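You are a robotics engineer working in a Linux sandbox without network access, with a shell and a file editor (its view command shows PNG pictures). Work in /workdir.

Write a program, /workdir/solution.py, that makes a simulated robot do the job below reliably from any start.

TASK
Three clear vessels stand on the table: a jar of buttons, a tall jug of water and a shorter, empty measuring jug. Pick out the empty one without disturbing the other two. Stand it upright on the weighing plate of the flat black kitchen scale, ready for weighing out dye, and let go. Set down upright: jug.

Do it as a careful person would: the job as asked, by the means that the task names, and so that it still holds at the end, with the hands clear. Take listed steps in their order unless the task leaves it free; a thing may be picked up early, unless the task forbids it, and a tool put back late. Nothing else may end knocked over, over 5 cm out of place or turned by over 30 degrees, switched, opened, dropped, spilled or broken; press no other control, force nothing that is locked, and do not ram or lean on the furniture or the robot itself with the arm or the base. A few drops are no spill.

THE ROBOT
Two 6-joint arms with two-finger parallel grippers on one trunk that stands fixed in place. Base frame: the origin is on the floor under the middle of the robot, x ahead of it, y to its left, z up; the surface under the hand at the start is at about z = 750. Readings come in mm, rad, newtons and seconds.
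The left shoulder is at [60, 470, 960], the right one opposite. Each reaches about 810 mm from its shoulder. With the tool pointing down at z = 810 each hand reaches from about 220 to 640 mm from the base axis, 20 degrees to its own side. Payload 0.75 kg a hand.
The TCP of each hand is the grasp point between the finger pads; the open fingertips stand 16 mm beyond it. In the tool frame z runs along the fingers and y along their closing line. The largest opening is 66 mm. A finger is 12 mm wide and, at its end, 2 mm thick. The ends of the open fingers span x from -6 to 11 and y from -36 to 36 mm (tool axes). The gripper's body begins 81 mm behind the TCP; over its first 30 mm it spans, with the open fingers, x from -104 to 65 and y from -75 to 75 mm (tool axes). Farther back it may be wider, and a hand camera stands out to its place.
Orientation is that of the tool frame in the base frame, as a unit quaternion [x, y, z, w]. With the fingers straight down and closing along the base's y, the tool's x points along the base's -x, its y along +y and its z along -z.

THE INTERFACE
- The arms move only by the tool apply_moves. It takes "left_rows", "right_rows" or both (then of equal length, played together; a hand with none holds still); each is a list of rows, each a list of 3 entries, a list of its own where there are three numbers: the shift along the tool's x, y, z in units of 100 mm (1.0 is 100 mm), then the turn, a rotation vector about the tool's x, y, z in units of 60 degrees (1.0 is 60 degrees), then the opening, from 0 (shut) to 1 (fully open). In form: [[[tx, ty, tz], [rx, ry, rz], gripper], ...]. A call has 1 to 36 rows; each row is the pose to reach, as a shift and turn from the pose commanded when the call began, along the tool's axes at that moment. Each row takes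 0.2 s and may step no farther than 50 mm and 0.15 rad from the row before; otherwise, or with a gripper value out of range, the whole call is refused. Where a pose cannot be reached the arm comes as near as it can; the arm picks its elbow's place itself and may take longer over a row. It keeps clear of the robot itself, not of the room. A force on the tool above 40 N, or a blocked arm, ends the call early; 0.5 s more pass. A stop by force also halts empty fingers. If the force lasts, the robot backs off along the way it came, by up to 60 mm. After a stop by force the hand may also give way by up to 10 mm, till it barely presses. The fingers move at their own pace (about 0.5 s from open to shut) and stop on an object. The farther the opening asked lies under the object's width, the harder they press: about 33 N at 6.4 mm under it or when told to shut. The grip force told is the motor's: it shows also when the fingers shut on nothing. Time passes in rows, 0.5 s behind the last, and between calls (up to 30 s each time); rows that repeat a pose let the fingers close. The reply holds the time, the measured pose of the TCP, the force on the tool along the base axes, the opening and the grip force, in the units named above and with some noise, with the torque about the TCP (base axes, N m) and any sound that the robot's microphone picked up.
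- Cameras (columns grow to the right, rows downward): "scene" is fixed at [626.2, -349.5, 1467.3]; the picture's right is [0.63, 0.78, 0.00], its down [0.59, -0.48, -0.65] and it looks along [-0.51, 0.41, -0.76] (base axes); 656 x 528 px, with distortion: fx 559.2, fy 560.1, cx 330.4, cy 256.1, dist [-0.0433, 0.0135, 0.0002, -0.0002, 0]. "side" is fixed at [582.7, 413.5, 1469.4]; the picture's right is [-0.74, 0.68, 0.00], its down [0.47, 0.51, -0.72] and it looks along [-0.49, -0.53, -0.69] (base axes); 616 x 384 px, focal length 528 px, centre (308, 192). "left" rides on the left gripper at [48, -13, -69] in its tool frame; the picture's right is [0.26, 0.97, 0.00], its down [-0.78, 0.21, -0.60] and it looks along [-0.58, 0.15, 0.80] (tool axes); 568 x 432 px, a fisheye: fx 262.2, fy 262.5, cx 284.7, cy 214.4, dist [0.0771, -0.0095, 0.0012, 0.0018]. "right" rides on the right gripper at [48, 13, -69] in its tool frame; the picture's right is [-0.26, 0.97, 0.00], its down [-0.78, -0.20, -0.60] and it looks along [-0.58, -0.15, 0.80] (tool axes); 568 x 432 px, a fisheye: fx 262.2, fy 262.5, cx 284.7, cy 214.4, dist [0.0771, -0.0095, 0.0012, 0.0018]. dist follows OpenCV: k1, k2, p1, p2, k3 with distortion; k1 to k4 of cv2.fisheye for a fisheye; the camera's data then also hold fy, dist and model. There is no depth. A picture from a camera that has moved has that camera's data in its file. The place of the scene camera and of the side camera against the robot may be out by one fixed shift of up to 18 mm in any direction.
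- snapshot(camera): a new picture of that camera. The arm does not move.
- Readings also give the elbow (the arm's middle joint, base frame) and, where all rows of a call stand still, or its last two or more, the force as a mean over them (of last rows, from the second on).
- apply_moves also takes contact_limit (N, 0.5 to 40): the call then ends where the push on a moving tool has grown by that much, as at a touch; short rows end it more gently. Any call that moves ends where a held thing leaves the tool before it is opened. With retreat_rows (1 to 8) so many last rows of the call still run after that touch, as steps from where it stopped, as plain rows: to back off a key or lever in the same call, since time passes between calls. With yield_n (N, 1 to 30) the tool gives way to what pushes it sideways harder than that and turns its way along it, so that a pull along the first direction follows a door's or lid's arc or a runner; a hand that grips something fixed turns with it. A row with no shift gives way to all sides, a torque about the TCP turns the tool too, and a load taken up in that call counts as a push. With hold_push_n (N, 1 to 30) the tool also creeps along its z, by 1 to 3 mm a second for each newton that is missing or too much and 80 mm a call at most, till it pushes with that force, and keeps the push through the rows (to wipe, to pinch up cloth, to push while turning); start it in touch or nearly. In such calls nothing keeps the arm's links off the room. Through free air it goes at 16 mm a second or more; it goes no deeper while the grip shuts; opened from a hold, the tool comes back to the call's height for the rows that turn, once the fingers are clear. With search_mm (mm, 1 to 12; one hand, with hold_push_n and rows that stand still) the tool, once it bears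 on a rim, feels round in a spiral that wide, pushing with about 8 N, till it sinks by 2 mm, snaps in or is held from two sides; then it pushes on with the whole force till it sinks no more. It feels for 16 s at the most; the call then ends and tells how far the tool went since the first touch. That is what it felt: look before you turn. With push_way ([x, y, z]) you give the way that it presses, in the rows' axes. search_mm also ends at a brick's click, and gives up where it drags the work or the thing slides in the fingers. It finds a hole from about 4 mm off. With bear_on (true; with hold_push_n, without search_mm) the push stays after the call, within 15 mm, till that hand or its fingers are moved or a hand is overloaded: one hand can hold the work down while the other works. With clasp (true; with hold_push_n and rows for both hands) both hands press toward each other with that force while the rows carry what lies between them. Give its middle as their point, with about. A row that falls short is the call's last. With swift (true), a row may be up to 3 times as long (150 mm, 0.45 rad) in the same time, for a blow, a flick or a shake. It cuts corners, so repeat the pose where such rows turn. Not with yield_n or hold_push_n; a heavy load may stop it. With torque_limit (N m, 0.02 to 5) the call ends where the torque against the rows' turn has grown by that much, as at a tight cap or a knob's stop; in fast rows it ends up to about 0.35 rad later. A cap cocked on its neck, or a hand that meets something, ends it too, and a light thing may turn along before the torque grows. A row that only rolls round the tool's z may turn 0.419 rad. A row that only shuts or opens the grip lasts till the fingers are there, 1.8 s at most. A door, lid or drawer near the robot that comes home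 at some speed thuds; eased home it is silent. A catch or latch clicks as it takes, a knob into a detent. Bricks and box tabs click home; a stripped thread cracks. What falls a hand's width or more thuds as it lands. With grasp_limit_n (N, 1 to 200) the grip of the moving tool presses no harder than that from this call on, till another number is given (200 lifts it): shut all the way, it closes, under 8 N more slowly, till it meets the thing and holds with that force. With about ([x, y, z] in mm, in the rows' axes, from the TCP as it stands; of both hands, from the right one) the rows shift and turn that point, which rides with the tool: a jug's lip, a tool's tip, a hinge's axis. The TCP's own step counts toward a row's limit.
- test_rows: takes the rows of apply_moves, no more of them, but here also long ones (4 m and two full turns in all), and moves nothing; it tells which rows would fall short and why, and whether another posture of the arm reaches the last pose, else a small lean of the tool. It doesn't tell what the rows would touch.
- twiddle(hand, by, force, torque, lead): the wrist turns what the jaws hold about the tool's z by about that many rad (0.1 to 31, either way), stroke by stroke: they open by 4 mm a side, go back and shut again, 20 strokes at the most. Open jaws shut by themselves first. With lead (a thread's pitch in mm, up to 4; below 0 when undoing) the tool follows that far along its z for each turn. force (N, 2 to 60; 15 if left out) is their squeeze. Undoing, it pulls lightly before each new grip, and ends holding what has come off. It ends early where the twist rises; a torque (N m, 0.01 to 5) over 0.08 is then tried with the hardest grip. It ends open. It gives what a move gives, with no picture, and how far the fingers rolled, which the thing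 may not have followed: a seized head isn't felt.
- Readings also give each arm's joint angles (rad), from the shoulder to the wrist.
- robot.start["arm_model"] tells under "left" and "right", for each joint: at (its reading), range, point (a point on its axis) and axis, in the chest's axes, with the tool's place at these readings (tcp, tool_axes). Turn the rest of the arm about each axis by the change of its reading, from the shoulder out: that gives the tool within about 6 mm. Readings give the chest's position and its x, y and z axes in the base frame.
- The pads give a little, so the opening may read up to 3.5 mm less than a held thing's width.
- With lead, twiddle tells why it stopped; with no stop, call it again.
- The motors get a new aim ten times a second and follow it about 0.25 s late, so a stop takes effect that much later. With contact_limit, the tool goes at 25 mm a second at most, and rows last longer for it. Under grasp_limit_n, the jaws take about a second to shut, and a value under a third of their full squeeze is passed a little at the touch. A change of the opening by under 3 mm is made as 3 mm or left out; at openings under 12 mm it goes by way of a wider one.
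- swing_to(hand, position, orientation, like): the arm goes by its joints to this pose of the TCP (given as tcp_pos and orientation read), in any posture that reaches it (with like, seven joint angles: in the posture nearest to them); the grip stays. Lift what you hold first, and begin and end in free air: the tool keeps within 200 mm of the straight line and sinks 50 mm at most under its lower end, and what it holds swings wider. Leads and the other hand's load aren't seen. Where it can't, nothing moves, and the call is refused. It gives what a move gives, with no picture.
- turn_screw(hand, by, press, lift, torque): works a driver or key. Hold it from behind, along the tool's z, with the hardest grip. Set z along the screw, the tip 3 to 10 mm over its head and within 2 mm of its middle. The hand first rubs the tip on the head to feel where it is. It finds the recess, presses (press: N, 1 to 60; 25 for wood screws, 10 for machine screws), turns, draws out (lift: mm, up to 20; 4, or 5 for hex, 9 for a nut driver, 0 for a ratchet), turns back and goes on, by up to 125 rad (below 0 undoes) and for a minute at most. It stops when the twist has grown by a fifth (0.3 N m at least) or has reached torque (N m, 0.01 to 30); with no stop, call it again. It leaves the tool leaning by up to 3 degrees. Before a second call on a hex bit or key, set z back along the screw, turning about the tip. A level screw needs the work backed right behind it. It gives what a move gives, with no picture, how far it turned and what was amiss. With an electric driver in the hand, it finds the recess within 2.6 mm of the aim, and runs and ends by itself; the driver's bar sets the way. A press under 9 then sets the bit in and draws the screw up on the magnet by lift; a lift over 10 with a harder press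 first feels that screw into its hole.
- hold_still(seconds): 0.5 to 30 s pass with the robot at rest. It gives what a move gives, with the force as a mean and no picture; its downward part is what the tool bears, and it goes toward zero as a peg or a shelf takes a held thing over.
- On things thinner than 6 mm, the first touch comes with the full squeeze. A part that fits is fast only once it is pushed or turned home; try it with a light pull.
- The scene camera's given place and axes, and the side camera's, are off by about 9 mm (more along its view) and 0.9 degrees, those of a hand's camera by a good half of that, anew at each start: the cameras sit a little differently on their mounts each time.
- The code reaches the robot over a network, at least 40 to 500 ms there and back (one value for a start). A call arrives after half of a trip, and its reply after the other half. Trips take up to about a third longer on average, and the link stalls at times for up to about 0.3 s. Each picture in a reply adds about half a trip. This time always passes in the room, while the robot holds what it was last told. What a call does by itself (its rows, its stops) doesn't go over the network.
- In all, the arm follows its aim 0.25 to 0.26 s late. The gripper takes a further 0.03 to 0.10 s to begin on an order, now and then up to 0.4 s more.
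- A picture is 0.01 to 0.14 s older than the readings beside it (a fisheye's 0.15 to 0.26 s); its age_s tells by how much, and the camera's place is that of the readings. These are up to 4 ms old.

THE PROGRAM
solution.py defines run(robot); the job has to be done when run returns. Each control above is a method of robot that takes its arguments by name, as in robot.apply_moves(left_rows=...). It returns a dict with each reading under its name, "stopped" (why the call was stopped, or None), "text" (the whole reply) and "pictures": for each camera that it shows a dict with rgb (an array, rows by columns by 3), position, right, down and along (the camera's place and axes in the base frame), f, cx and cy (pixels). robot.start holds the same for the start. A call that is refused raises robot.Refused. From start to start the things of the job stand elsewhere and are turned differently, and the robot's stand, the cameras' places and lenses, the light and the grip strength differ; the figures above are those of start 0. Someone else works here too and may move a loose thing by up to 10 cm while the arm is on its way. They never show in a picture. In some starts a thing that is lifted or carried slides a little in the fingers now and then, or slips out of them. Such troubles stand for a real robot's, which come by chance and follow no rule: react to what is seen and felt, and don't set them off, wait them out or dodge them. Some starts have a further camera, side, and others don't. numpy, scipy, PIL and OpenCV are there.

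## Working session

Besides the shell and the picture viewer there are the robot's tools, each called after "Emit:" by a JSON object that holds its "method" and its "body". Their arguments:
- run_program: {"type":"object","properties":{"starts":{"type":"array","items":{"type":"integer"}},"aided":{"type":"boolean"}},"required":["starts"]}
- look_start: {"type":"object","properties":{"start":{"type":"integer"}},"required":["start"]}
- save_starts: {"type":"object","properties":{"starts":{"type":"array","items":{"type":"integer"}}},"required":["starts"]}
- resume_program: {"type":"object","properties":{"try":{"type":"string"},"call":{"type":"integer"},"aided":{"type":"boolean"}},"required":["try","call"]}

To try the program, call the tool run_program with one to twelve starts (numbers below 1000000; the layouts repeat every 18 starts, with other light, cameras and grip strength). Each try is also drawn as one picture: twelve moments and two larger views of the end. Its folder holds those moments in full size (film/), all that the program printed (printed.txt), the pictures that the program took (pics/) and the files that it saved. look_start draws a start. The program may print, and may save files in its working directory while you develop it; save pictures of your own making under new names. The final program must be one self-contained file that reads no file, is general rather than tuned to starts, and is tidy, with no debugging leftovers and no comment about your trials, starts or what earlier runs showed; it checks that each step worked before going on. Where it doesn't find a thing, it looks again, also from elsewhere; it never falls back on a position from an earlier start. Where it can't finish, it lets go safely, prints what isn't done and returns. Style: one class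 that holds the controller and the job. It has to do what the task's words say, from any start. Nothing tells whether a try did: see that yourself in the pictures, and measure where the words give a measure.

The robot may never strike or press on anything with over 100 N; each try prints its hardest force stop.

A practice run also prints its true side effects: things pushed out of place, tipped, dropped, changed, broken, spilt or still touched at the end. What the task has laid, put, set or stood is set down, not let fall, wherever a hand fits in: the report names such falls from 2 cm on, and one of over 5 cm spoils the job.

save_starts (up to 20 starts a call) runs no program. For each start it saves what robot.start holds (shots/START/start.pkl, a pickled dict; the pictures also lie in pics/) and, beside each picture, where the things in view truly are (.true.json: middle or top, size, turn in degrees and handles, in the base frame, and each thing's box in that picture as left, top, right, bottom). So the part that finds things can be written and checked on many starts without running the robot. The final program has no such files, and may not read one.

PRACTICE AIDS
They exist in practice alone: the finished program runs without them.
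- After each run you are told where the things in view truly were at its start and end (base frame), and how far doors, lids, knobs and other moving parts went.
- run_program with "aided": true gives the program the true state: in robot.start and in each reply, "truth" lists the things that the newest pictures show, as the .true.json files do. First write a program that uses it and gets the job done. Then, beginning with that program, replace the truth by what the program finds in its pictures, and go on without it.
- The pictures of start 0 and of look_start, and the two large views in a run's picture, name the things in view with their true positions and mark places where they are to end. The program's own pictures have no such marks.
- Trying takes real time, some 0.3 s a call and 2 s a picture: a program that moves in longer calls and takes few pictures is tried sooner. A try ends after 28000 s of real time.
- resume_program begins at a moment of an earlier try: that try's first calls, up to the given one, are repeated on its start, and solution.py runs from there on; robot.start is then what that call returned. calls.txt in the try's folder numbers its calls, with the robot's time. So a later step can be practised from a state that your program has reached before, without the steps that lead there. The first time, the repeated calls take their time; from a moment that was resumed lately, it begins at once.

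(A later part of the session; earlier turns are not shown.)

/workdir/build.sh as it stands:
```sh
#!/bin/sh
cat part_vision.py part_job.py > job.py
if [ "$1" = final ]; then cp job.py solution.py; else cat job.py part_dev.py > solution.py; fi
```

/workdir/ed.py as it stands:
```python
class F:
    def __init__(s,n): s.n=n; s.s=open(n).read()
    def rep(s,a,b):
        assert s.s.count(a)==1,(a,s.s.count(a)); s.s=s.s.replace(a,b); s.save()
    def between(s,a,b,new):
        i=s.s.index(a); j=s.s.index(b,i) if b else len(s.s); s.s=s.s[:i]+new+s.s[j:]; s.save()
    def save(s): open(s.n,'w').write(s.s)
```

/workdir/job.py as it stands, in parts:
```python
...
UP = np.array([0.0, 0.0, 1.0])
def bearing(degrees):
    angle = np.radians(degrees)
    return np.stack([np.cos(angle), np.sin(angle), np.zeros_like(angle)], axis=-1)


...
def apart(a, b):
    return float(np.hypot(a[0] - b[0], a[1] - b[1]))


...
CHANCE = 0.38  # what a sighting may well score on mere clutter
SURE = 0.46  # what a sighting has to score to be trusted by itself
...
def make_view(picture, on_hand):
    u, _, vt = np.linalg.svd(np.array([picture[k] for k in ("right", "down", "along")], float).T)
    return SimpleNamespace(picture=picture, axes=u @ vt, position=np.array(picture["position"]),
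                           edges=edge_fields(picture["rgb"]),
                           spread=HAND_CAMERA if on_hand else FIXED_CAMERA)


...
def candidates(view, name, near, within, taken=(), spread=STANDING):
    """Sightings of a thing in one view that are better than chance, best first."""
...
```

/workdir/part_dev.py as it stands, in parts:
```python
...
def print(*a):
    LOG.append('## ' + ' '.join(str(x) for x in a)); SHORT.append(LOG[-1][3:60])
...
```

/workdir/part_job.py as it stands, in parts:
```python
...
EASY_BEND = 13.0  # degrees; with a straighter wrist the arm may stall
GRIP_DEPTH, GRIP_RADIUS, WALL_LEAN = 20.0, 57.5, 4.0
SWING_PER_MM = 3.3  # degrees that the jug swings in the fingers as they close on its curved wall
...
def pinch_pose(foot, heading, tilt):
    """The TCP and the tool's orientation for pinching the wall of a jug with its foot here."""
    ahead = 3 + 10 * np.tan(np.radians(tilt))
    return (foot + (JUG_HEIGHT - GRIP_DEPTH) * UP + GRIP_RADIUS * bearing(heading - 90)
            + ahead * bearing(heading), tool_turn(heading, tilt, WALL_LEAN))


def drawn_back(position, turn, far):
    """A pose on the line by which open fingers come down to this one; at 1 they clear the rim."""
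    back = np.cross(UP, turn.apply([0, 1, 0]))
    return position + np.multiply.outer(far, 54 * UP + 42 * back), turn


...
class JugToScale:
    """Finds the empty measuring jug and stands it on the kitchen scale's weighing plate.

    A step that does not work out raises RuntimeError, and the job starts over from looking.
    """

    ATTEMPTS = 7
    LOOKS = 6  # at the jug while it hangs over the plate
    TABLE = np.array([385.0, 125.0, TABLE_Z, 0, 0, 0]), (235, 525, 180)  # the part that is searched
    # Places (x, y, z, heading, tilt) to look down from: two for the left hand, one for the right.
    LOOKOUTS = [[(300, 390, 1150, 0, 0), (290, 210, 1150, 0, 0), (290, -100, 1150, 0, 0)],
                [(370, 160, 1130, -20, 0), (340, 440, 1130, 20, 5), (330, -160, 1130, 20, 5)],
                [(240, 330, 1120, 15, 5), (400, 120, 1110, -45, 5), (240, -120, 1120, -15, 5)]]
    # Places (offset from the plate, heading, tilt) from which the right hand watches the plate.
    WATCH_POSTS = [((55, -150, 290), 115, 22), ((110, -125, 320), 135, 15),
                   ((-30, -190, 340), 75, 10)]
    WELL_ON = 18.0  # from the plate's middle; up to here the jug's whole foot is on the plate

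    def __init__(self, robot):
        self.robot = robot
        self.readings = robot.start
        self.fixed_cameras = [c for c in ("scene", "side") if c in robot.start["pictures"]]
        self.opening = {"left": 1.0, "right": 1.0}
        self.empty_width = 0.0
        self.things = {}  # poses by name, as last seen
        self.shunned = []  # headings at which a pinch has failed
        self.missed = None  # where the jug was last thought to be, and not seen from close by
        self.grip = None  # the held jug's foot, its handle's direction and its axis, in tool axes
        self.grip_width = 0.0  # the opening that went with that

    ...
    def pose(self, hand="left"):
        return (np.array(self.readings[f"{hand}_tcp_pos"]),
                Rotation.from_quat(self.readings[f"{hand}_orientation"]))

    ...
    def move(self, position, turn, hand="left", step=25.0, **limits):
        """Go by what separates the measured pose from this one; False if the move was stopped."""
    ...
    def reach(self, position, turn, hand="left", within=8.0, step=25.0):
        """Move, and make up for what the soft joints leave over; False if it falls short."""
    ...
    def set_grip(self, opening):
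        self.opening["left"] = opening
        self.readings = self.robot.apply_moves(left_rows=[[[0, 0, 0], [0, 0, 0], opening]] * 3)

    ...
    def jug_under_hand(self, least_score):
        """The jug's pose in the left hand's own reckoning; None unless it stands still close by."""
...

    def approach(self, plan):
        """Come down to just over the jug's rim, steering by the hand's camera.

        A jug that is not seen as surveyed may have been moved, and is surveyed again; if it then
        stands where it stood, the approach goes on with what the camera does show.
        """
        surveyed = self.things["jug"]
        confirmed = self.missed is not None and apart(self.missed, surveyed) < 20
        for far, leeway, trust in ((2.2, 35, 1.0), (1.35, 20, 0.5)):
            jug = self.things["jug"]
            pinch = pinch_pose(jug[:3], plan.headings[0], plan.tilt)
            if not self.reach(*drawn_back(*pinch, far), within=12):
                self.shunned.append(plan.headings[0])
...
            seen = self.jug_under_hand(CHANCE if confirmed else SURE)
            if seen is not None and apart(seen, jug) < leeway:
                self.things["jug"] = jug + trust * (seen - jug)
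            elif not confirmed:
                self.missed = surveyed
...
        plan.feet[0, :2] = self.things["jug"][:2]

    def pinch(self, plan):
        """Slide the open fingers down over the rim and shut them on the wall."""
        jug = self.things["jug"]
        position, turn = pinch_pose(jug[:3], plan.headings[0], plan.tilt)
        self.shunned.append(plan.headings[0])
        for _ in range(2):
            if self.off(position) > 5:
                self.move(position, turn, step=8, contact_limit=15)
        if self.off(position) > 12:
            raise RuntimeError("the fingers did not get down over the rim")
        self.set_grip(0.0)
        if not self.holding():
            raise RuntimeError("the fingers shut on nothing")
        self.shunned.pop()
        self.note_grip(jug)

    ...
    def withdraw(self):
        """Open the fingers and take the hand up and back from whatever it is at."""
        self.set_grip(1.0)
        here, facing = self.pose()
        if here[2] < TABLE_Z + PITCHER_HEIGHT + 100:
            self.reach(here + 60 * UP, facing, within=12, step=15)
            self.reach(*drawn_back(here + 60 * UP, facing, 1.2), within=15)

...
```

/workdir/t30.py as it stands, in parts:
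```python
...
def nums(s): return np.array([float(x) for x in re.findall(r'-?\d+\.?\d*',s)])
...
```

View /workdir/runs/012_start102/film.png

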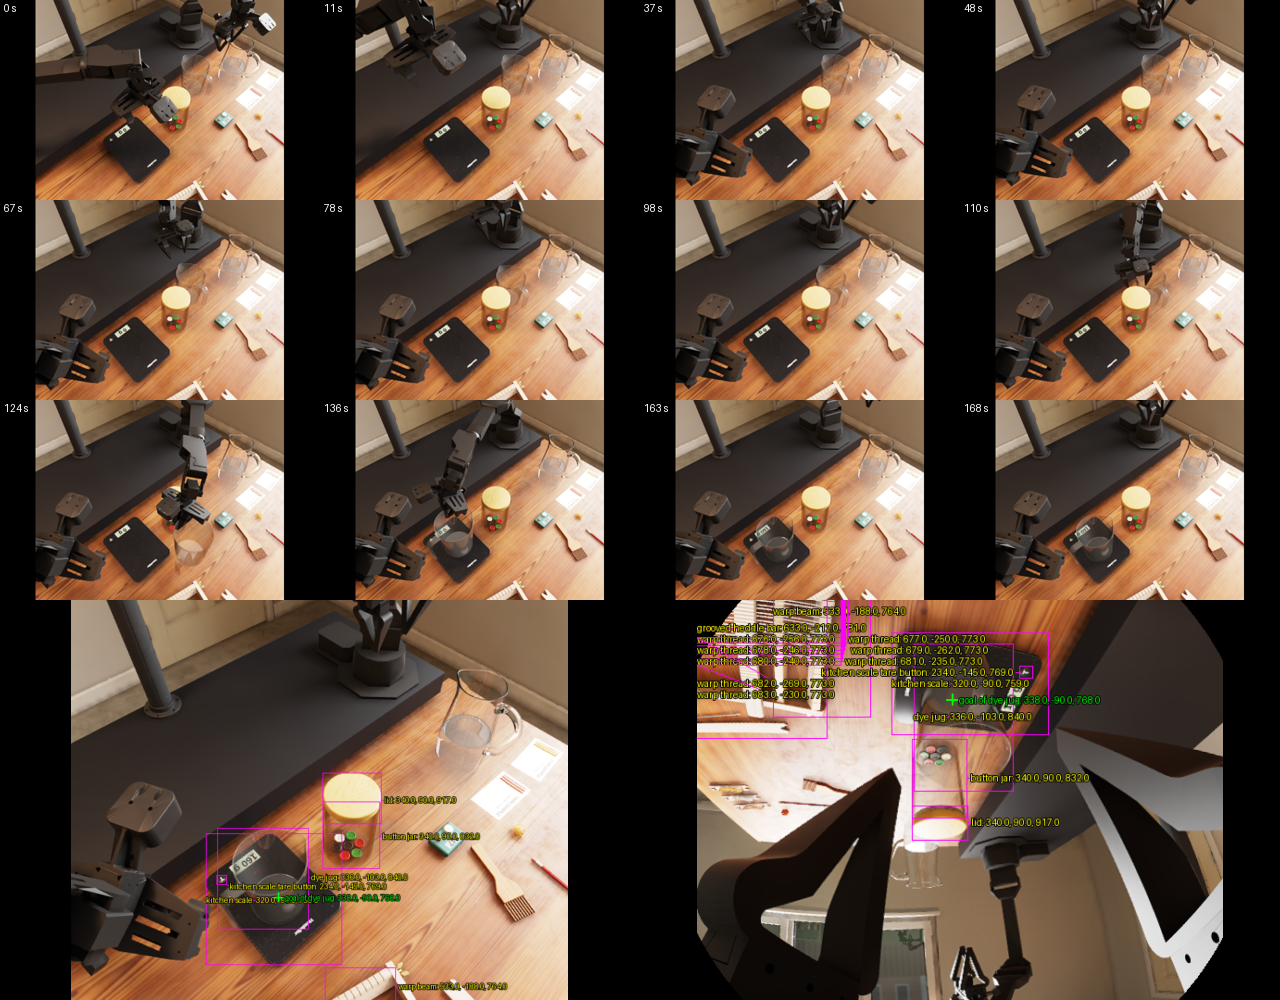

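```bash
cd /workdir && awk '{printf "%s:%s%s ", $1,$2,substr($4,1,1)}' runs/012_start102/calls.txt | cut -c1-700; echo; for r in 013_start102 011_start37 011_start51 015_start110 010_start26 010_start30 010_start31; do echo $r $(grep -E "approach.reach|under_hand|Setback" runs/$r/log.txt | sed -E 's/.*JUG \[([^]]*)\].*/J[\1]/; s/.*under_hand \[[0-9.]*s\] \[? *(None|[-0-9.]+ +[-0-9.]+).*/seen(\1)/; s/.*Setback.*/SETBACK/; s/\.[0-9]?//g; s/ +75[0-9] *\]/]/'); done
```

```text
1:1.7a 2:3.5a 3:5.7a 4:6.0s 5:8.6a 6:9.0s 7:11.5a 8:11.8s 9:12.2s 10:12.6s 11:31.7a 12:34.4a 13:34.7s 14:35.5s 15:37.0a 16:39.0a 17:40.8a 18:43.6a 19:43.9s 20:46.6a 21:46.9s 22:47.3s 23:47.7s 24:48.1s 25:61.0a 26:63.9a 27:64.2s 28:65.0s 29:66.7a 30:67.0s 31:67.7s 32:71.3a 33:72.7a 34:74.1a 35:76.1a 36:77.8a 37:80.6a 38:80.9s 39:83.6a 40:83.9s 41:84.3s 42:84.8s 43:85.2s 44:98.5a 45:101.0a 46:101.3s 47:102.1s 48:103.8a 49:104.1s 50:104.8s 51:109.9a 52:111.6a 53:113.4a 54:115.2a 55:117.0a 56:119.0a 57:120.8a 58:122.5a 59:124.3a 60:126.1a 61:128.1a 62:130.1a 63:130.3s 64:130.7s 65:131.1s 66:133.9a 67:135.0a 68:135.4s 69:135.8s 70:136.2s 71:139.0a 72:140.4a 73:141.8a 74:143.1a 75:144.5a 76:145.9a

013_start102 J[258 290] seen(258 283) J[256 217] seen(None) SETBACK J[256 211] seen(262 204) J[256 211] seen(261 204)
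011_start37 J[286 192] seen(278 182) J[286 192] seen(None) SETBACK J[286 192] seen(278 181) J[286 192] seen(281 181)
011_start51 J[388 198] seen(390 198) J[388 198] seen(None) SETBACK J[388 198] seen(390 201) J[388 198] seen(399 190)
015_start110 J[272 202] seen(288 211) J[292 249] seen(None) SETBACK J[293 250] seen(269 250) J[293 250] seen(270 251)
010_start26 J[290 217] seen(283 230) J[282 171] seen(None) SETBACK J[278 151] seen(272 161) J[278 151] seen(270 161)
010_start30 J[258 290] seen(249 279) J[274 329] seen(None) SETBACK J[282 347] seen(276 338) J[282 347] seen(279 339)
010_start31 J[260 250] seen(268 244) J[287 242] seen(None) SETBACK J[330 227] seen(334 221) J[330 227] seen(337 221)
```

```bash
cd /workdir && cat > tidy7.py <<'EOF'
from ed import F
f=F('part_job.py')
f.between('    def approach(self, plan):','    def pinch(self, plan):','''    def approach(self, plan):
        """Come down to just over the jug's rim, checking by the hand's camera that it is there.

        A jug that is not seen as surveyed may have been moved, and is surveyed again.  Each time
        that it turns out to stand where it stood, less is asked of the hand's camera.
        """
        surveyed = self.things["jug"]
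        misses = sum(apart(place, surveyed) < 20 for place in self.missed)
        least_score, leeway = (CHANCE, 35) if misses else (SURE, 22)
        for far in (2.2, 1.35):
            pinch = pinch_pose(self.things["jug"][:3], plan.headings[0], plan.tilt)
            if not self.reach(*drawn_back(*pinch, far), within=12):
                self.shunned.append(plan.headings[0])
                raise RuntimeError("the hand did not get over the rim")
            seen = self.jug_under_hand(least_score)
            if seen is not None and apart(seen, surveyed) < leeway:
                self.things["jug"] = surveyed + self.CLOSE_LOOK_WEIGHT * (seen - surveyed)
            elif misses < 2:
                self.missed.append(surveyed)
                raise RuntimeError("the jug is not seen where it stood")
        plan.feet[0, :2] = self.things["jug"][:2]

''')
f.rep('''self.missed = None  # where the jug was last thought to be, and not seen from close by''','''self.missed = []  # where the jug was thought to be, and not seen from close by''')
f.rep('''    WELL_ON = 18.0''','''    CLOSE_LOOK_WEIGHT = 0.35  # of one look from over the jug, against the survey's several views
    WELL_ON = 18.0''')
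f.rep('ATTEMPTS = 7','ATTEMPTS = 9')
f.rep('20.0, 57.5, 4.0','20.0, 55.5, 4.0')
f.rep('''        self.set_grip(1.0)
        here, facing = self.pose()
        if here[2]''','''        self.opening["left"] = 1.0
        here, facing = self.pose()
        self.move(here + 12 * UP, facing, step=4)
        if here[2]''')
f.rep('''"""Open the fingers and take the hand up and back from whatever it is at."""''','''"""Open the fingers while easing off, then take the hand up and back."""''')
EOF
python tidy7.py && ./build.sh && cat > t38.py <<'EOF'
# close looks: best score near the surveyed place, with the jug there or moved away
import pickle,glob,re,sys
from job import *
from t30 import nums
there,gone=[],[]
for d in sorted(glob.glob('runs/00[89]*')+glob.glob('runs/01*')):
    try: P=pickle.load(open(d+'/log.pkl','rb')); L=open(d+'/log.txt').read().split('\n')
    except: continue
    n=0
    for l in L:
        if 'fit_together' in l and 'pitcher' in l: sj=nums(l.split('jug')[1].split(']')[0])
        m=re.match(r'   pic (\d+)',l)
        if m and 'under_hand' in P[int(m[1])][3]:
            n+=1
            if n%2==0: continue
            c,o,*_=P[int(m[1])]; T=[t for t in o['truth'] if t['name']=='dye jug']
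            if not T: continue
            true=np.array(T[0]['centre'])-14.5*bearing(T[0]['yaw']); v=make_view(o['pictures'][c],True)
            f=candidates(v,"jug's rim",sj,(40,40,15)); s=f[0].score if f else 0
            if apart(true,sj)<20:
                there.append(s)
                for a in (0,90,180,270):
                    near=sj+np.r_[65*bearing(a+45.0),0,0,0]; f=candidates(v,"jug's rim",near,(40,40,15))
                    gone.append(f[0].score if f and apart(f[0].pose,near)<35 else 0)
            else: print(d[5:],'moved',round(apart(true,sj)),'score',round(s,2),f and round(apart(f[0].pose,sj)))
        elif 'jug_under_hand' in l: n=0
there,gone=np.array(there),np.array(gone)
print('there',len(there),np.sort(there)[:10].round(2)); print('gone',len(gone),np.sort(gone)[::-1][:10].round(2),(gone>0.38).mean())
EOF
python t38.py
```

```text
010_start26 moved 66 score 0.62 51
010_start30 moved 50 score 0.53 4
010_start31 moved 51 score 0.55 27
013_start102 moved 94 score 0 []
015_start110 moved 47 score 0.71 18
there 87 [0. 0. 0. 0. 0. 0. 0. 1. 1. 1.]
gone 348 [0. 0. 0. 0. 0. 0. 0. 0. 0. 0.] 0.05172413793103448
```

Emit:
{"method": "run_program", "body": {"starts": [110,102,206,207,208,209,210,211], "aided": true}}

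```text
start 110: the program ran to its end; ended at 141 s after 81 calls; force stops 0; side effects: none; picture: runs/016_start110/film.png
truly, at the start (base frame, mm): dye jug middle [283.0, 213.0, 822.0], turned 45.0 degrees; kitchen scale pan top [338.0, -140.0, 768.0], turned -90.0 degrees; lid middle [340.0, 40.0, 917.0], turned -90.0 degrees; button jar middle [340.0, 40.0, 832.0], turned -90.0 degrees; kitchen scale middle [320.0, -140.0, 759.0], turned -90.0 degrees; button middle [352.0, 19.0, 757.0], turned -110.0 degrees; button middle [328.0, 19.0, 757.0], turned -160.0 degrees; kitchen scale tare button middle [234.0, -195.0, 769.0], slid to -0.0 (shut 0.0, open 2.0); button middle [340.0, 40.0, 757.0], turned 0.0 degrees; water jug middle [364.0, 420.0, 855.0], turned 0.0 degrees; button middle [364.0, 40.0, 757.0], turned -60.0 degrees; button middle [316.0, 40.0, 757.0], turned 150.0 degrees; button middle [352.0, 61.0, 757.0], turned 50.0 degrees; button middle [328.0, 61.0, 757.0], turned 100.0 degrees; row counter count key middle [459.0, 214.0, 771.0], slid to -0.0 (shut 0.0, open 2.0); row counter reset key middle [459.0, 180.0, 771.0], slid to -0.0 (shut 0.0, open 2.0)
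truly, at the end (base frame, mm): dye jug middle [346.0, -131.0, 840.0], turned 32.0 degrees; kitchen scale pan top [338.0, -140.0, 768.0], turned -90.0 degrees; lid middle [340.0, 40.0, 917.0], turned -90.0 degrees; warp beam middle [533.0, -238.0, 764.0], turned to -0.0 degrees (shut 0.0, open -14.0); kitchen scale tare button middle [234.0, -195.0, 769.0], slid to -0.0 (shut 0.0, open 2.0); kitchen scale middle [320.0, -140.0, 759.0], turned -90.0 degrees; grooved heddle bar middle [633.0, -262.0, 781.0], turned 166.0 degrees; button jar middle [340.0, 40.0, 832.0], turned -90.0 degrees; water jug middle [364.0, 420.0, 855.0], turned 0.0 degrees; warp thread middle [676.0, -306.0, 773.0]; warp thread middle [677.0, -300.0, 773.0]; warp thread middle [678.0, -296.0, 773.0]; warp thread middle [679.0, -312.0, 773.0]; warp thread middle [680.0, -290.0, 773.0]; warp thread middle [681.0, -285.0, 773.0]; warp thread middle [682.0, -319.0, 773.0]
truly, parts that move: kitchen scale tare button slides from 0 (shut) to 2 (open) mm: -0 at the start, -0 to -0 on the way, -0 at the end; row counter count key slides from 0 (shut) to 2 (open) mm: -0 at the start, -0 to -0 on the way, -0 at the end; row counter reset key slides from 0 (shut) to 2 (open) mm: -0 at the start, -0 to -0 on the way, -0 at the end; warp beam turns from 0 (shut) to -14 (open) degrees: -0 at the start, -0 to -0 on the way, -0 at the end; warp beam wing nut turns from 0 (shut) to 180 (open) degrees: 0 at the start, 0 to 0 on the way, 0 at the end
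Setback: the jug is not seen where it stood. / Setback: the jug is not seen where it stood. / Done: the empty jug stands on the weighing plate.

start 102: the program ran to its end; ended at 131 s after 71 calls; force stops 0; side effects: none; picture: runs/016_start102/film.png
truly, at the start (base frame, mm): dye jug middle [273.0, 289.0, 822.0], turned -5.0 degrees; kitchen scale pan top [338.0, -90.0, 768.0], turned -90.0 degrees; lid middle [340.0, 90.0, 917.0], turned -90.0 degrees; button jar middle [340.0, 90.0, 832.0], turned -90.0 degrees; kitchen scale middle [320.0, -90.0, 759.0], turned -90.0 degrees; kitchen scale tare button middle [234.0, -145.0, 769.0], slid to -0.0 (shut 0.0, open 2.0); water jug middle [364.0, 470.0, 855.0], turned 0.0 degrees; button middle [352.0, 69.0, 757.0], turned -110.0 degrees; button middle [328.0, 69.0, 757.0], turned -160.0 degrees; button middle [340.0, 90.0, 757.0], turned 0.0 degrees; button middle [364.0, 90.0, 757.0], turned -60.0 degrees; button middle [316.0, 90.0, 757.0], turned 150.0 degrees; button middle [352.0, 111.0, 757.0], turned 50.0 degrees; button middle [328.0, 111.0, 757.0], turned 100.0 degrees; row counter count key middle [459.0, 264.0, 771.0], slid to -0.0 (shut 0.0, open 2.0); row counter reset key middle [459.0, 230.0, 771.0], slid to -0.0 (shut 0.0, open 2.0)
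truly, at the end (base frame, mm): dye jug middle [333.0, -104.0, 840.0], turned -103.0 degrees; kitchen scale pan top [338.0, -90.0, 768.0], turned -90.0 degrees; lid middle [340.0, 90.0, 917.0], turned -90.0 degrees; warp beam middle [533.0, -188.0, 764.0], turned to -0.0 degrees (shut 0.0, open -14.0); kitchen scale middle [320.0, -90.0, 759.0], turned -90.0 degrees; kitchen scale tare button middle [234.0, -145.0, 769.0], slid to -0.0 (shut 0.0, open 2.0); button jar middle [340.0, 90.0, 832.0], turned -90.0 degrees; grooved heddle bar middle [633.0, -212.0, 781.0], turned 166.0 degrees; warp thread middle [676.0, -256.0, 773.0]; warp thread middle [677.0, -250.0, 773.0]; warp thread middle [678.0, -246.0, 773.0]; warp thread middle [679.0, -262.0, 773.0]; warp thread middle [680.0, -240.0, 773.0]; warp thread middle [681.0, -235.0, 773.0]; warp thread middle [683.0, -230.0, 773.0]; warp thread middle [682.0, -269.0, 773.0]
truly, parts that move: kitchen scale tare button slides from 0 (shut) to 2 (open) mm: -0 at the start, -0 to -0 on the way, -0 at the end; row counter count key slides from 0 (shut) to 2 (open) mm: -0 at the start, -0 to -0 on the way, -0 at the end; row counter reset key slides from 0 (shut) to 2 (open) mm: -0 at the start, -0 to -0 on the way, -0 at the end; warp beam turns from 0 (shut) to -14 (open) degrees: -0 at the start, -0 to -0 on the way, -0 at the end; warp beam wing nut turns from 0 (shut) to 180 (open) degrees: 0 at the start, 0 to 0 on the way, 0 at the end
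Setback: the jug is not seen where it stood. / Done: the empty jug stands on the weighing plate.

start 206: the program ran to its end; ended at 92 s after 55 calls; force stops 0; side effects: none; picture: runs/016_start206/film.png
truly, at the start (base frame, mm): dye jug middle [291.0, 232.0, 822.0], turned 89.0 degrees; kitchen scale pan top [388.0, -140.0, 768.0], turned -90.0 degrees; lid middle [390.0, 40.0, 917.0], turned -90.0 degrees; button jar middle [390.0, 40.0, 832.0], turned -90.0 degrees; water jug middle [414.0, 420.0, 855.0], turned 0.0 degrees; row counter count key middle [509.0, 214.0, 771.0], slid to -0.0 (shut 0.0, open 2.0); kitchen scale middle [370.0, -140.0, 759.0], turned -90.0 degrees; row counter reset key middle [509.0, 180.0, 771.0], slid to -0.0 (shut 0.0, open 2.0); kitchen scale tare button middle [284.0, -195.0, 769.0], slid to -0.0 (shut 0.0, open 2.0); button middle [378.0, 61.0, 757.0], turned 100.0 degrees; button middle [402.0, 61.0, 757.0], turned 50.0 degrees; row counter middle [520.0, 200.0, 759.0], turned -90.0 degrees; button middle [366.0, 40.0, 757.0], turned 150.0 degrees; button middle [390.0, 40.0, 757.0], turned 0.0 degrees; button middle [414.0, 40.0, 757.0], turned -60.0 degrees; button middle [378.0, 19.0, 757.0], turned -160.0 degrees
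truly, at the end (base frame, mm): dye jug middle [390.0, -126.0, 840.0], turned 78.0 degrees; kitchen scale pan top [388.0, -140.0, 768.0], turned -90.0 degrees; lid middle [390.0, 40.0, 917.0], turned -90.0 degrees; warp beam middle [583.0, -238.0, 764.0], turned to -0.0 degrees (shut 0.0, open -14.0); kitchen scale middle [370.0, -140.0, 759.0], turned -90.0 degrees; kitchen scale tare button middle [284.0, -195.0, 769.0], slid to -0.0 (shut 0.0, open 2.0); grooved heddle bar middle [683.0, -262.0, 781.0], turned 166.0 degrees; button jar middle [390.0, 40.0, 832.0], turned -90.0 degrees; warp thread middle [726.0, -306.0, 773.0]; warp thread middle [727.0, -300.0, 773.0]; water jug middle [414.0, 420.0, 855.0], turned 0.0 degrees; warp thread middle [728.0, -296.0, 773.0]; warp thread middle [729.0, -312.0, 773.0]; warp thread middle [730.0, -290.0, 773.0]; warp thread middle [731.0, -285.0, 773.0]; warp thread middle [732.0, -319.0, 773.0]
truly, parts that move: row counter count key slides from 0 (shut) to 2 (open) mm: -0 at the start, -0 to -0 on the way, -0 at the end; row counter reset key slides from 0 (shut) to 2 (open) mm: -0 at the start, -0 to -0 on the way, -0 at the end; kitchen scale tare button slides from 0 (shut) to 2 (open) mm: -0 at the start, -0 to -0 on the way, -0 at the end; warp beam turns from 0 (shut) to -14 (open) degrees: -0 at the start, -0 to -0 on the way, -0 at the end; warp beam wing nut turns from 0 (shut) to 180 (open) degrees: 0 at the start, 0 to 0 on the way, 0 at the end
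Done: the empty jug stands on the weighing plate.

start 207: the program ran to its end; ended at 97 s after 58 calls; force stops 0; side effects: none; picture: runs/016_start207/film.png
truly, at the start (base frame, mm): dye jug middle [290.0, 204.0, 822.0], turned 72.0 degrees; kitchen scale pan top [338.0, -140.0, 768.0], turned -90.0 degrees; lid middle [340.0, 40.0, 917.0], turned -90.0 degrees; kitchen scale middle [320.0, -140.0, 759.0], turned -90.0 degrees; button jar middle [340.0, 40.0, 832.0], turned -90.0 degrees; kitchen scale tare button middle [234.0, -195.0, 769.0], slid to -0.0 (shut 0.0, open 2.0); water jug middle [364.0, 420.0, 855.0], turned 0.0 degrees; row counter count key middle [459.0, 214.0, 771.0], slid to -0.0 (shut 0.0, open 2.0); row counter reset key middle [459.0, 180.0, 771.0], slid to -0.0 (shut 0.0, open 2.0); button middle [328.0, 19.0, 757.0], turned -160.0 degrees; button middle [352.0, 19.0, 757.0], turned -110.0 degrees; button middle [316.0, 40.0, 757.0], turned 150.0 degrees; button middle [340.0, 40.0, 757.0], turned 0.0 degrees; row counter middle [470.0, 200.0, 759.0], turned -90.0 degrees; button middle [364.0, 40.0, 757.0], turned -60.0 degrees; button middle [328.0, 61.0, 757.0], turned 100.0 degrees
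truly, at the end (base frame, mm): dye jug middle [339.0, -128.0, 840.0], turned 83.0 degrees; kitchen scale pan top [338.0, -140.0, 768.0], turned -90.0 degrees; lid middle [340.0, 40.0, 917.0], turned -90.0 degrees; warp beam middle [533.0, -238.0, 764.0], turned to -0.0 degrees (shut 0.0, open -14.0); kitchen scale middle [320.0, -140.0, 759.0], turned -90.0 degrees; kitchen scale tare button middle [234.0, -195.0, 769.0], slid to -0.0 (shut 0.0, open 2.0); grooved heddle bar middle [633.0, -262.0, 781.0], turned 166.0 degrees; water jug middle [364.0, 420.0, 855.0], turned 0.0 degrees; button jar middle [340.0, 40.0, 832.0], turned -90.0 degrees; warp thread middle [676.0, -306.0, 773.0]; warp thread middle [677.0, -300.0, 773.0]; warp thread middle [678.0, -296.0, 773.0]; warp thread middle [680.0, -290.0, 773.0]; warp thread middle [679.0, -312.0, 773.0]; warp thread middle [681.0, -285.0, 773.0]; warp thread middle [683.0, -280.0, 773.0]
truly, parts that move: kitchen scale tare button slides from 0 (shut) to 2 (open) mm: -0 at the start, -0 to -0 on the way, -0 at the end; row counter count key slides from 0 (shut) to 2 (open) mm: -0 at the start, -0 to -0 on the way, -0 at the end; row counter reset key slides from 0 (shut) to 2 (open) mm: -0 at the start, -0 to -0 on the way, -0 at the end; warp beam turns from 0 (shut) to -14 (open) degrees: -0 at the start, -0 to -0 on the way, -0 at the end; warp beam wing nut turns from 0 (shut) to 180 (open) degrees: 0 at the start, 0 to 0 on the way, 0 at the end
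Done: the empty jug stands on the weighing plate.

start 208: the program ran to its end; ended at 99 s after 67 calls; force stops 0; side effects: none; picture: runs/016_start208/film.png
truly, at the start (base frame, mm): dye jug middle [279.0, 284.0, 822.0], turned 78.0 degrees; kitchen scale pan top [388.0, -90.0, 768.0], turned -90.0 degrees; lid middle [390.0, 90.0, 917.0], turned -90.0 degrees; kitchen scale middle [370.0, -90.0, 759.0], turned -90.0 degrees; kitchen scale tare button middle [284.0, -145.0, 769.0], slid to -0.0 (shut 0.0, open 2.0); button jar middle [390.0, 90.0, 832.0], turned -90.0 degrees; water jug middle [414.0, 470.0, 855.0], turned 0.0 degrees; button middle [378.0, 69.0, 757.0], turned -160.0 degrees; button middle [402.0, 69.0, 757.0], turned -110.0 degrees; button middle [366.0, 90.0, 757.0], turned 150.0 degrees; button middle [390.0, 90.0, 757.0], turned 0.0 degrees; button middle [414.0, 90.0, 757.0], turned -60.0 degrees; button middle [378.0, 111.0, 757.0], turned 100.0 degrees; button middle [402.0, 111.0, 757.0], turned 50.0 degrees; row counter count key middle [509.0, 264.0, 771.0], slid to -0.0 (shut 0.0, open 2.0); row counter reset key middle [509.0, 230.0, 771.0], slid to -0.0 (shut 0.0, open 2.0)
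truly, at the end (base frame, mm): dye jug middle [401.0, -73.0, 840.0], turned 55.0 degrees; kitchen scale pan top [388.0, -90.0, 768.0], turned -90.0 degrees; lid middle [390.0, 90.0, 917.0], turned -90.0 degrees; warp beam middle [583.0, -188.0, 764.0], turned to -0.0 degrees (shut 0.0, open -14.0); kitchen scale middle [370.0, -90.0, 759.0], turned -90.0 degrees; kitchen scale tare button middle [284.0, -145.0, 769.0], slid to -0.0 (shut 0.0, open 2.0); grooved heddle bar middle [683.0, -212.0, 781.0], turned 166.0 degrees; button jar middle [390.0, 90.0, 832.0], turned -90.0 degrees; warp thread middle [726.0, -256.0, 773.0]; warp thread middle [727.0, -250.0, 773.0]; warp thread middle [728.0, -246.0, 773.0]; warp thread middle [729.0, -262.0, 773.0]; warp thread middle [730.0, -240.0, 773.0]; warp thread middle [731.0, -235.0, 773.0]; warp thread middle [733.0, -230.0, 773.0]; warp thread middle [732.0, -269.0, 773.0]
truly, parts that move: kitchen scale tare button slides from 0 (shut) to 2 (open) mm: -0 at the start, -0 to -0 on the way, -0 at the end; row counter count key slides from 0 (shut) to 2 (open) mm: -0 at the start, -0 to -0 on the way, -0 at the end; row counter reset key slides from 0 (shut) to 2 (open) mm: -0 at the start, -0 to -0 on the way, -0 at the end; warp beam turns from 0 (shut) to -14 (open) degrees: -0 at the start, -0 to -0 on the way, -0 at the end; warp beam wing nut turns from 0 (shut) to 180 (open) degrees: 0 at the start, 0 to 0 on the way, 0 at the end
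Done: the empty jug stands on the weighing plate.

start 209: the program ran to its end; ended at 85 s after 58 calls; force stops 0; side effects: none; picture: runs/016_start209/film.png
truly, at the start (base frame, mm): dye jug middle [326.0, 293.0, 822.0], turned 133.0 degrees; kitchen scale pan top [338.0, -90.0, 768.0], turned -90.0 degrees; lid middle [340.0, 90.0, 917.0], turned -90.0 degrees; water jug middle [364.0, 470.0, 855.0], turned 0.0 degrees; button jar middle [340.0, 90.0, 832.0], turned -90.0 degrees; kitchen scale middle [320.0, -90.0, 759.0], turned -90.0 degrees; red yarn sample card middle [480.0, 440.0, 751.0], turned -92.0 degrees; row counter count key middle [459.0, 264.0, 771.0], slid to -0.0 (shut 0.0, open 2.0); knot of waste yarn middle [559.0, 378.0, 757.0]; button middle [352.0, 69.0, 757.0], turned -110.0 degrees; button middle [328.0, 69.0, 757.0], turned -160.0 degrees; row counter reset key middle [459.0, 230.0, 771.0], slid to -0.0 (shut 0.0, open 2.0); row counter middle [470.0, 250.0, 759.0], turned -90.0 degrees; kitchen scale tare button middle [234.0, -145.0, 769.0], slid to -0.0 (shut 0.0, open 2.0); button middle [340.0, 90.0, 757.0], turned 0.0 degrees; button middle [365.0, 90.0, 757.0], turned -60.0 degrees
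truly, at the end (base frame, mm): dye jug middle [340.0, -80.0, 840.0], turned 71.0 degrees; kitchen scale pan top [338.0, -90.0, 768.0], turned -90.0 degrees; lid middle [340.0, 90.0, 917.0], turned -90.0 degrees; warp beam middle [533.0, -188.0, 764.0], turned to -0.0 degrees (shut 0.0, open -14.0); kitchen scale middle [320.0, -90.0, 759.0], turned -90.0 degrees; kitchen scale tare button middle [234.0, -145.0, 769.0], slid to -0.0 (shut 0.0, open 2.0); button jar middle [340.0, 90.0, 832.0], turned -90.0 degrees; grooved heddle bar middle [633.0, -213.0, 781.0], turned 166.0 degrees; warp thread middle [676.0, -256.0, 773.0]; warp thread middle [677.0, -250.0, 773.0]; warp thread middle [678.0, -246.0, 773.0]; warp thread middle [679.0, -262.0, 773.0]; button middle [328.0, 111.0, 757.0], turned 100.0 degrees; warp thread middle [680.0, -240.0, 773.0]; warp thread middle [681.0, -235.0, 773.0]; warp thread middle [682.0, -269.0, 773.0]
truly, parts that move: row counter count key slides from 0 (shut) to 2 (open) mm: -0 at the start, -0 to -0 on the way, -0 at the end; row counter reset key slides from 0 (shut) to 2 (open) mm: -0 at the start, -0 to -0 on the way, -0 at the end; kitchen scale tare button slides from 0 (shut) to 2 (open) mm: -0 at the start, -0 to -0 on the way, -0 at the end; warp beam wing nut turns from 0 (shut) to 180 (open) degrees: 0 at the start, 0 to 0 on the way, 0 at the end; warp beam turns from 0 (shut) to -14 (open) degrees: -0 at the start, -0 to -0 on the way, -0 at the end
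Done: the empty jug stands on the weighing plate.

start 210: the program ran to its end; ended at 125 s after 66 calls; force stops 0; side effects: none; picture: runs/016_start210/film.png
truly, at the start (base frame, mm): dye jug middle [273.0, 289.0, 822.0], turned -5.0 degrees; kitchen scale pan top [338.0, -90.0, 768.0], turned -90.0 degrees; lid middle [340.0, 90.0, 917.0], turned -90.0 degrees; button jar middle [340.0, 90.0, 832.0], turned -90.0 degrees; kitchen scale middle [320.0, -90.0, 759.0], turned -90.0 degrees; button middle [352.0, 69.0, 757.0], turned -110.0 degrees; button middle [328.0, 69.0, 757.0], turned -160.0 degrees; button middle [340.0, 90.0, 757.0], turned 0.0 degrees; button middle [365.0, 90.0, 757.0], turned -60.0 degrees; button middle [316.0, 90.0, 757.0], turned 150.0 degrees; water jug middle [364.0, 470.0, 855.0], turned 0.0 degrees; kitchen scale tare button middle [234.0, -145.0, 769.0], slid to -0.0 (shut 0.0, open 2.0); button middle [352.0, 111.0, 757.0], turned 50.0 degrees; button middle [328.0, 111.0, 757.0], turned 100.0 degrees; row counter count key middle [459.0, 264.0, 771.0], slid to -0.0 (shut 0.0, open 2.0); warp beam wing nut middle [576.0, -19.0, 764.0], turned to 0.0 degrees (shut 0.0, open 180.0)
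truly, at the end (base frame, mm): dye jug middle [338.0, -109.0, 840.0], turned -97.0 degrees; kitchen scale pan top [338.0, -90.0, 768.0], turned -90.0 degrees; lid middle [340.0, 90.0, 917.0], turned -90.0 degrees; warp beam middle [533.0, -188.0, 764.0], turned to -0.0 degrees (shut 0.0, open -14.0); grooved heddle bar middle [633.0, -213.0, 781.0], turned 166.0 degrees; button jar middle [340.0, 90.0, 832.0], turned -90.0 degrees; kitchen scale middle [320.0, -90.0, 759.0], turned -90.0 degrees; warp thread middle [677.0, -250.0, 773.0]; warp thread middle [676.0, -256.0, 773.0]; warp thread middle [678.0, -246.0, 773.0]; warp thread middle [680.0, -240.0, 773.0]; warp thread middle [681.0, -235.0, 773.0]; warp thread middle [683.0, -230.0, 773.0]; warp thread middle [684.0, -225.0, 773.0]; warp thread middle [685.0, -219.0, 773.0]; warp thread middle [685.0, -214.0, 773.0]
truly, parts that move: kitchen scale tare button slides from 0 (shut) to 2 (open) mm: -0 at the start, -0 to -0 on the way, -0 at the end; row counter count key slides from 0 (shut) to 2 (open) mm: -0 at the start, -0 to -0 on the way, -0 at the end; warp beam wing nut turns from 0 (shut) to 180 (open) degrees: 0 at the start, 0 to 0 on the way, 0 at the end; warp beam turns from 0 (shut) to -14 (open) degrees: -0 at the start, -0 to -0 on the way, -0 at the end; row counter reset key slides from 0 (shut) to 2 (open) mm: -0 at the start, -0 to -0 on the way, -0 at the end
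Done: the empty jug stands on the weighing plate.

start 211: the program ran to its end; ended at 93 s after 55 calls; force stops 0; side effects: none; picture: runs/016_start211/film.png
truly, at the start (base frame, mm): dye jug middle [274.0, 245.0, 822.0], turned -20.0 degrees; kitchen scale pan top [338.0, -140.0, 768.0], turned -90.0 degrees; lid middle [340.0, 40.0, 917.0], turned -90.0 degrees; button jar middle [340.0, 40.0, 832.0], turned -90.0 degrees; button middle [352.0, 19.0, 757.0], turned -110.0 degrees; button middle [328.0, 19.0, 757.0], turned -160.0 degrees; button middle [340.0, 40.0, 757.0], turned 0.0 degrees; button middle [365.0, 40.0, 757.0], turned -60.0 degrees; button middle [316.0, 40.0, 757.0], turned 150.0 degrees; kitchen scale middle [320.0, -140.0, 759.0], turned -90.0 degrees; button middle [352.0, 61.0, 757.0], turned 50.0 degrees; button middle [328.0, 61.0, 757.0], turned 100.0 degrees; water jug middle [364.0, 420.0, 855.0], turned 0.0 degrees; kitchen scale tare button middle [234.0, -195.0, 769.0], slid to -0.0 (shut 0.0, open 2.0); warp beam wing nut middle [576.0, -69.0, 764.0], turned to 0.0 degrees (shut 0.0, open 180.0); row counter reset key middle [459.0, 180.0, 771.0], slid to -0.0 (shut 0.0, open 2.0)
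truly, at the end (base frame, mm): dye jug middle [340.0, -153.0, 840.0], turned -89.0 degrees; kitchen scale pan top [338.0, -140.0, 768.0], turned -90.0 degrees; lid middle [340.0, 40.0, 917.0], turned -90.0 degrees; warp beam middle [533.0, -238.0, 764.0], turned to -0.0 degrees (shut 0.0, open -14.0); kitchen scale middle [320.0, -140.0, 759.0], turned -90.0 degrees; kitchen scale tare button middle [234.0, -195.0, 769.0], slid to -0.0 (shut 0.0, open 2.0); grooved heddle bar middle [633.0, -263.0, 781.0], turned 166.0 degrees; button jar middle [340.0, 40.0, 832.0], turned -90.0 degrees; water jug middle [364.0, 420.0, 855.0], turned 0.0 degrees; warp thread middle [676.0, -306.0, 773.0]; warp thread middle [677.0, -300.0, 773.0]; warp thread middle [678.0, -296.0, 773.0]; warp thread middle [680.0, -290.0, 773.0]; warp thread middle [679.0, -312.0, 773.0]; warp thread middle [681.0, -285.0, 773.0]; warp thread middle [683.0, -280.0, 773.0]
truly, parts that move: kitchen scale tare button slides from 0 (shut) to 2 (open) mm: -0 at the start, -0 to -0 on the way, -0 at the end; warp beam wing nut turns from 0 (shut) to 180 (open) degrees: 0 at the start, 0 to 0 on the way, 0 at the end; row counter reset key slides from 0 (shut) to 2 (open) mm: -0 at the start, -0 to -0 on the way, -0 at the end; row counter count key slides from 0 (shut) to 2 (open) mm: -0 at the start, -0 to -0 on the way, -0 at the end; warp beam turns from 0 (shut) to -14 (open) degrees: -0 at the start, -0 to -0 on the way, -0 at the end
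Done: the empty jug stands on the weighing plate.
```

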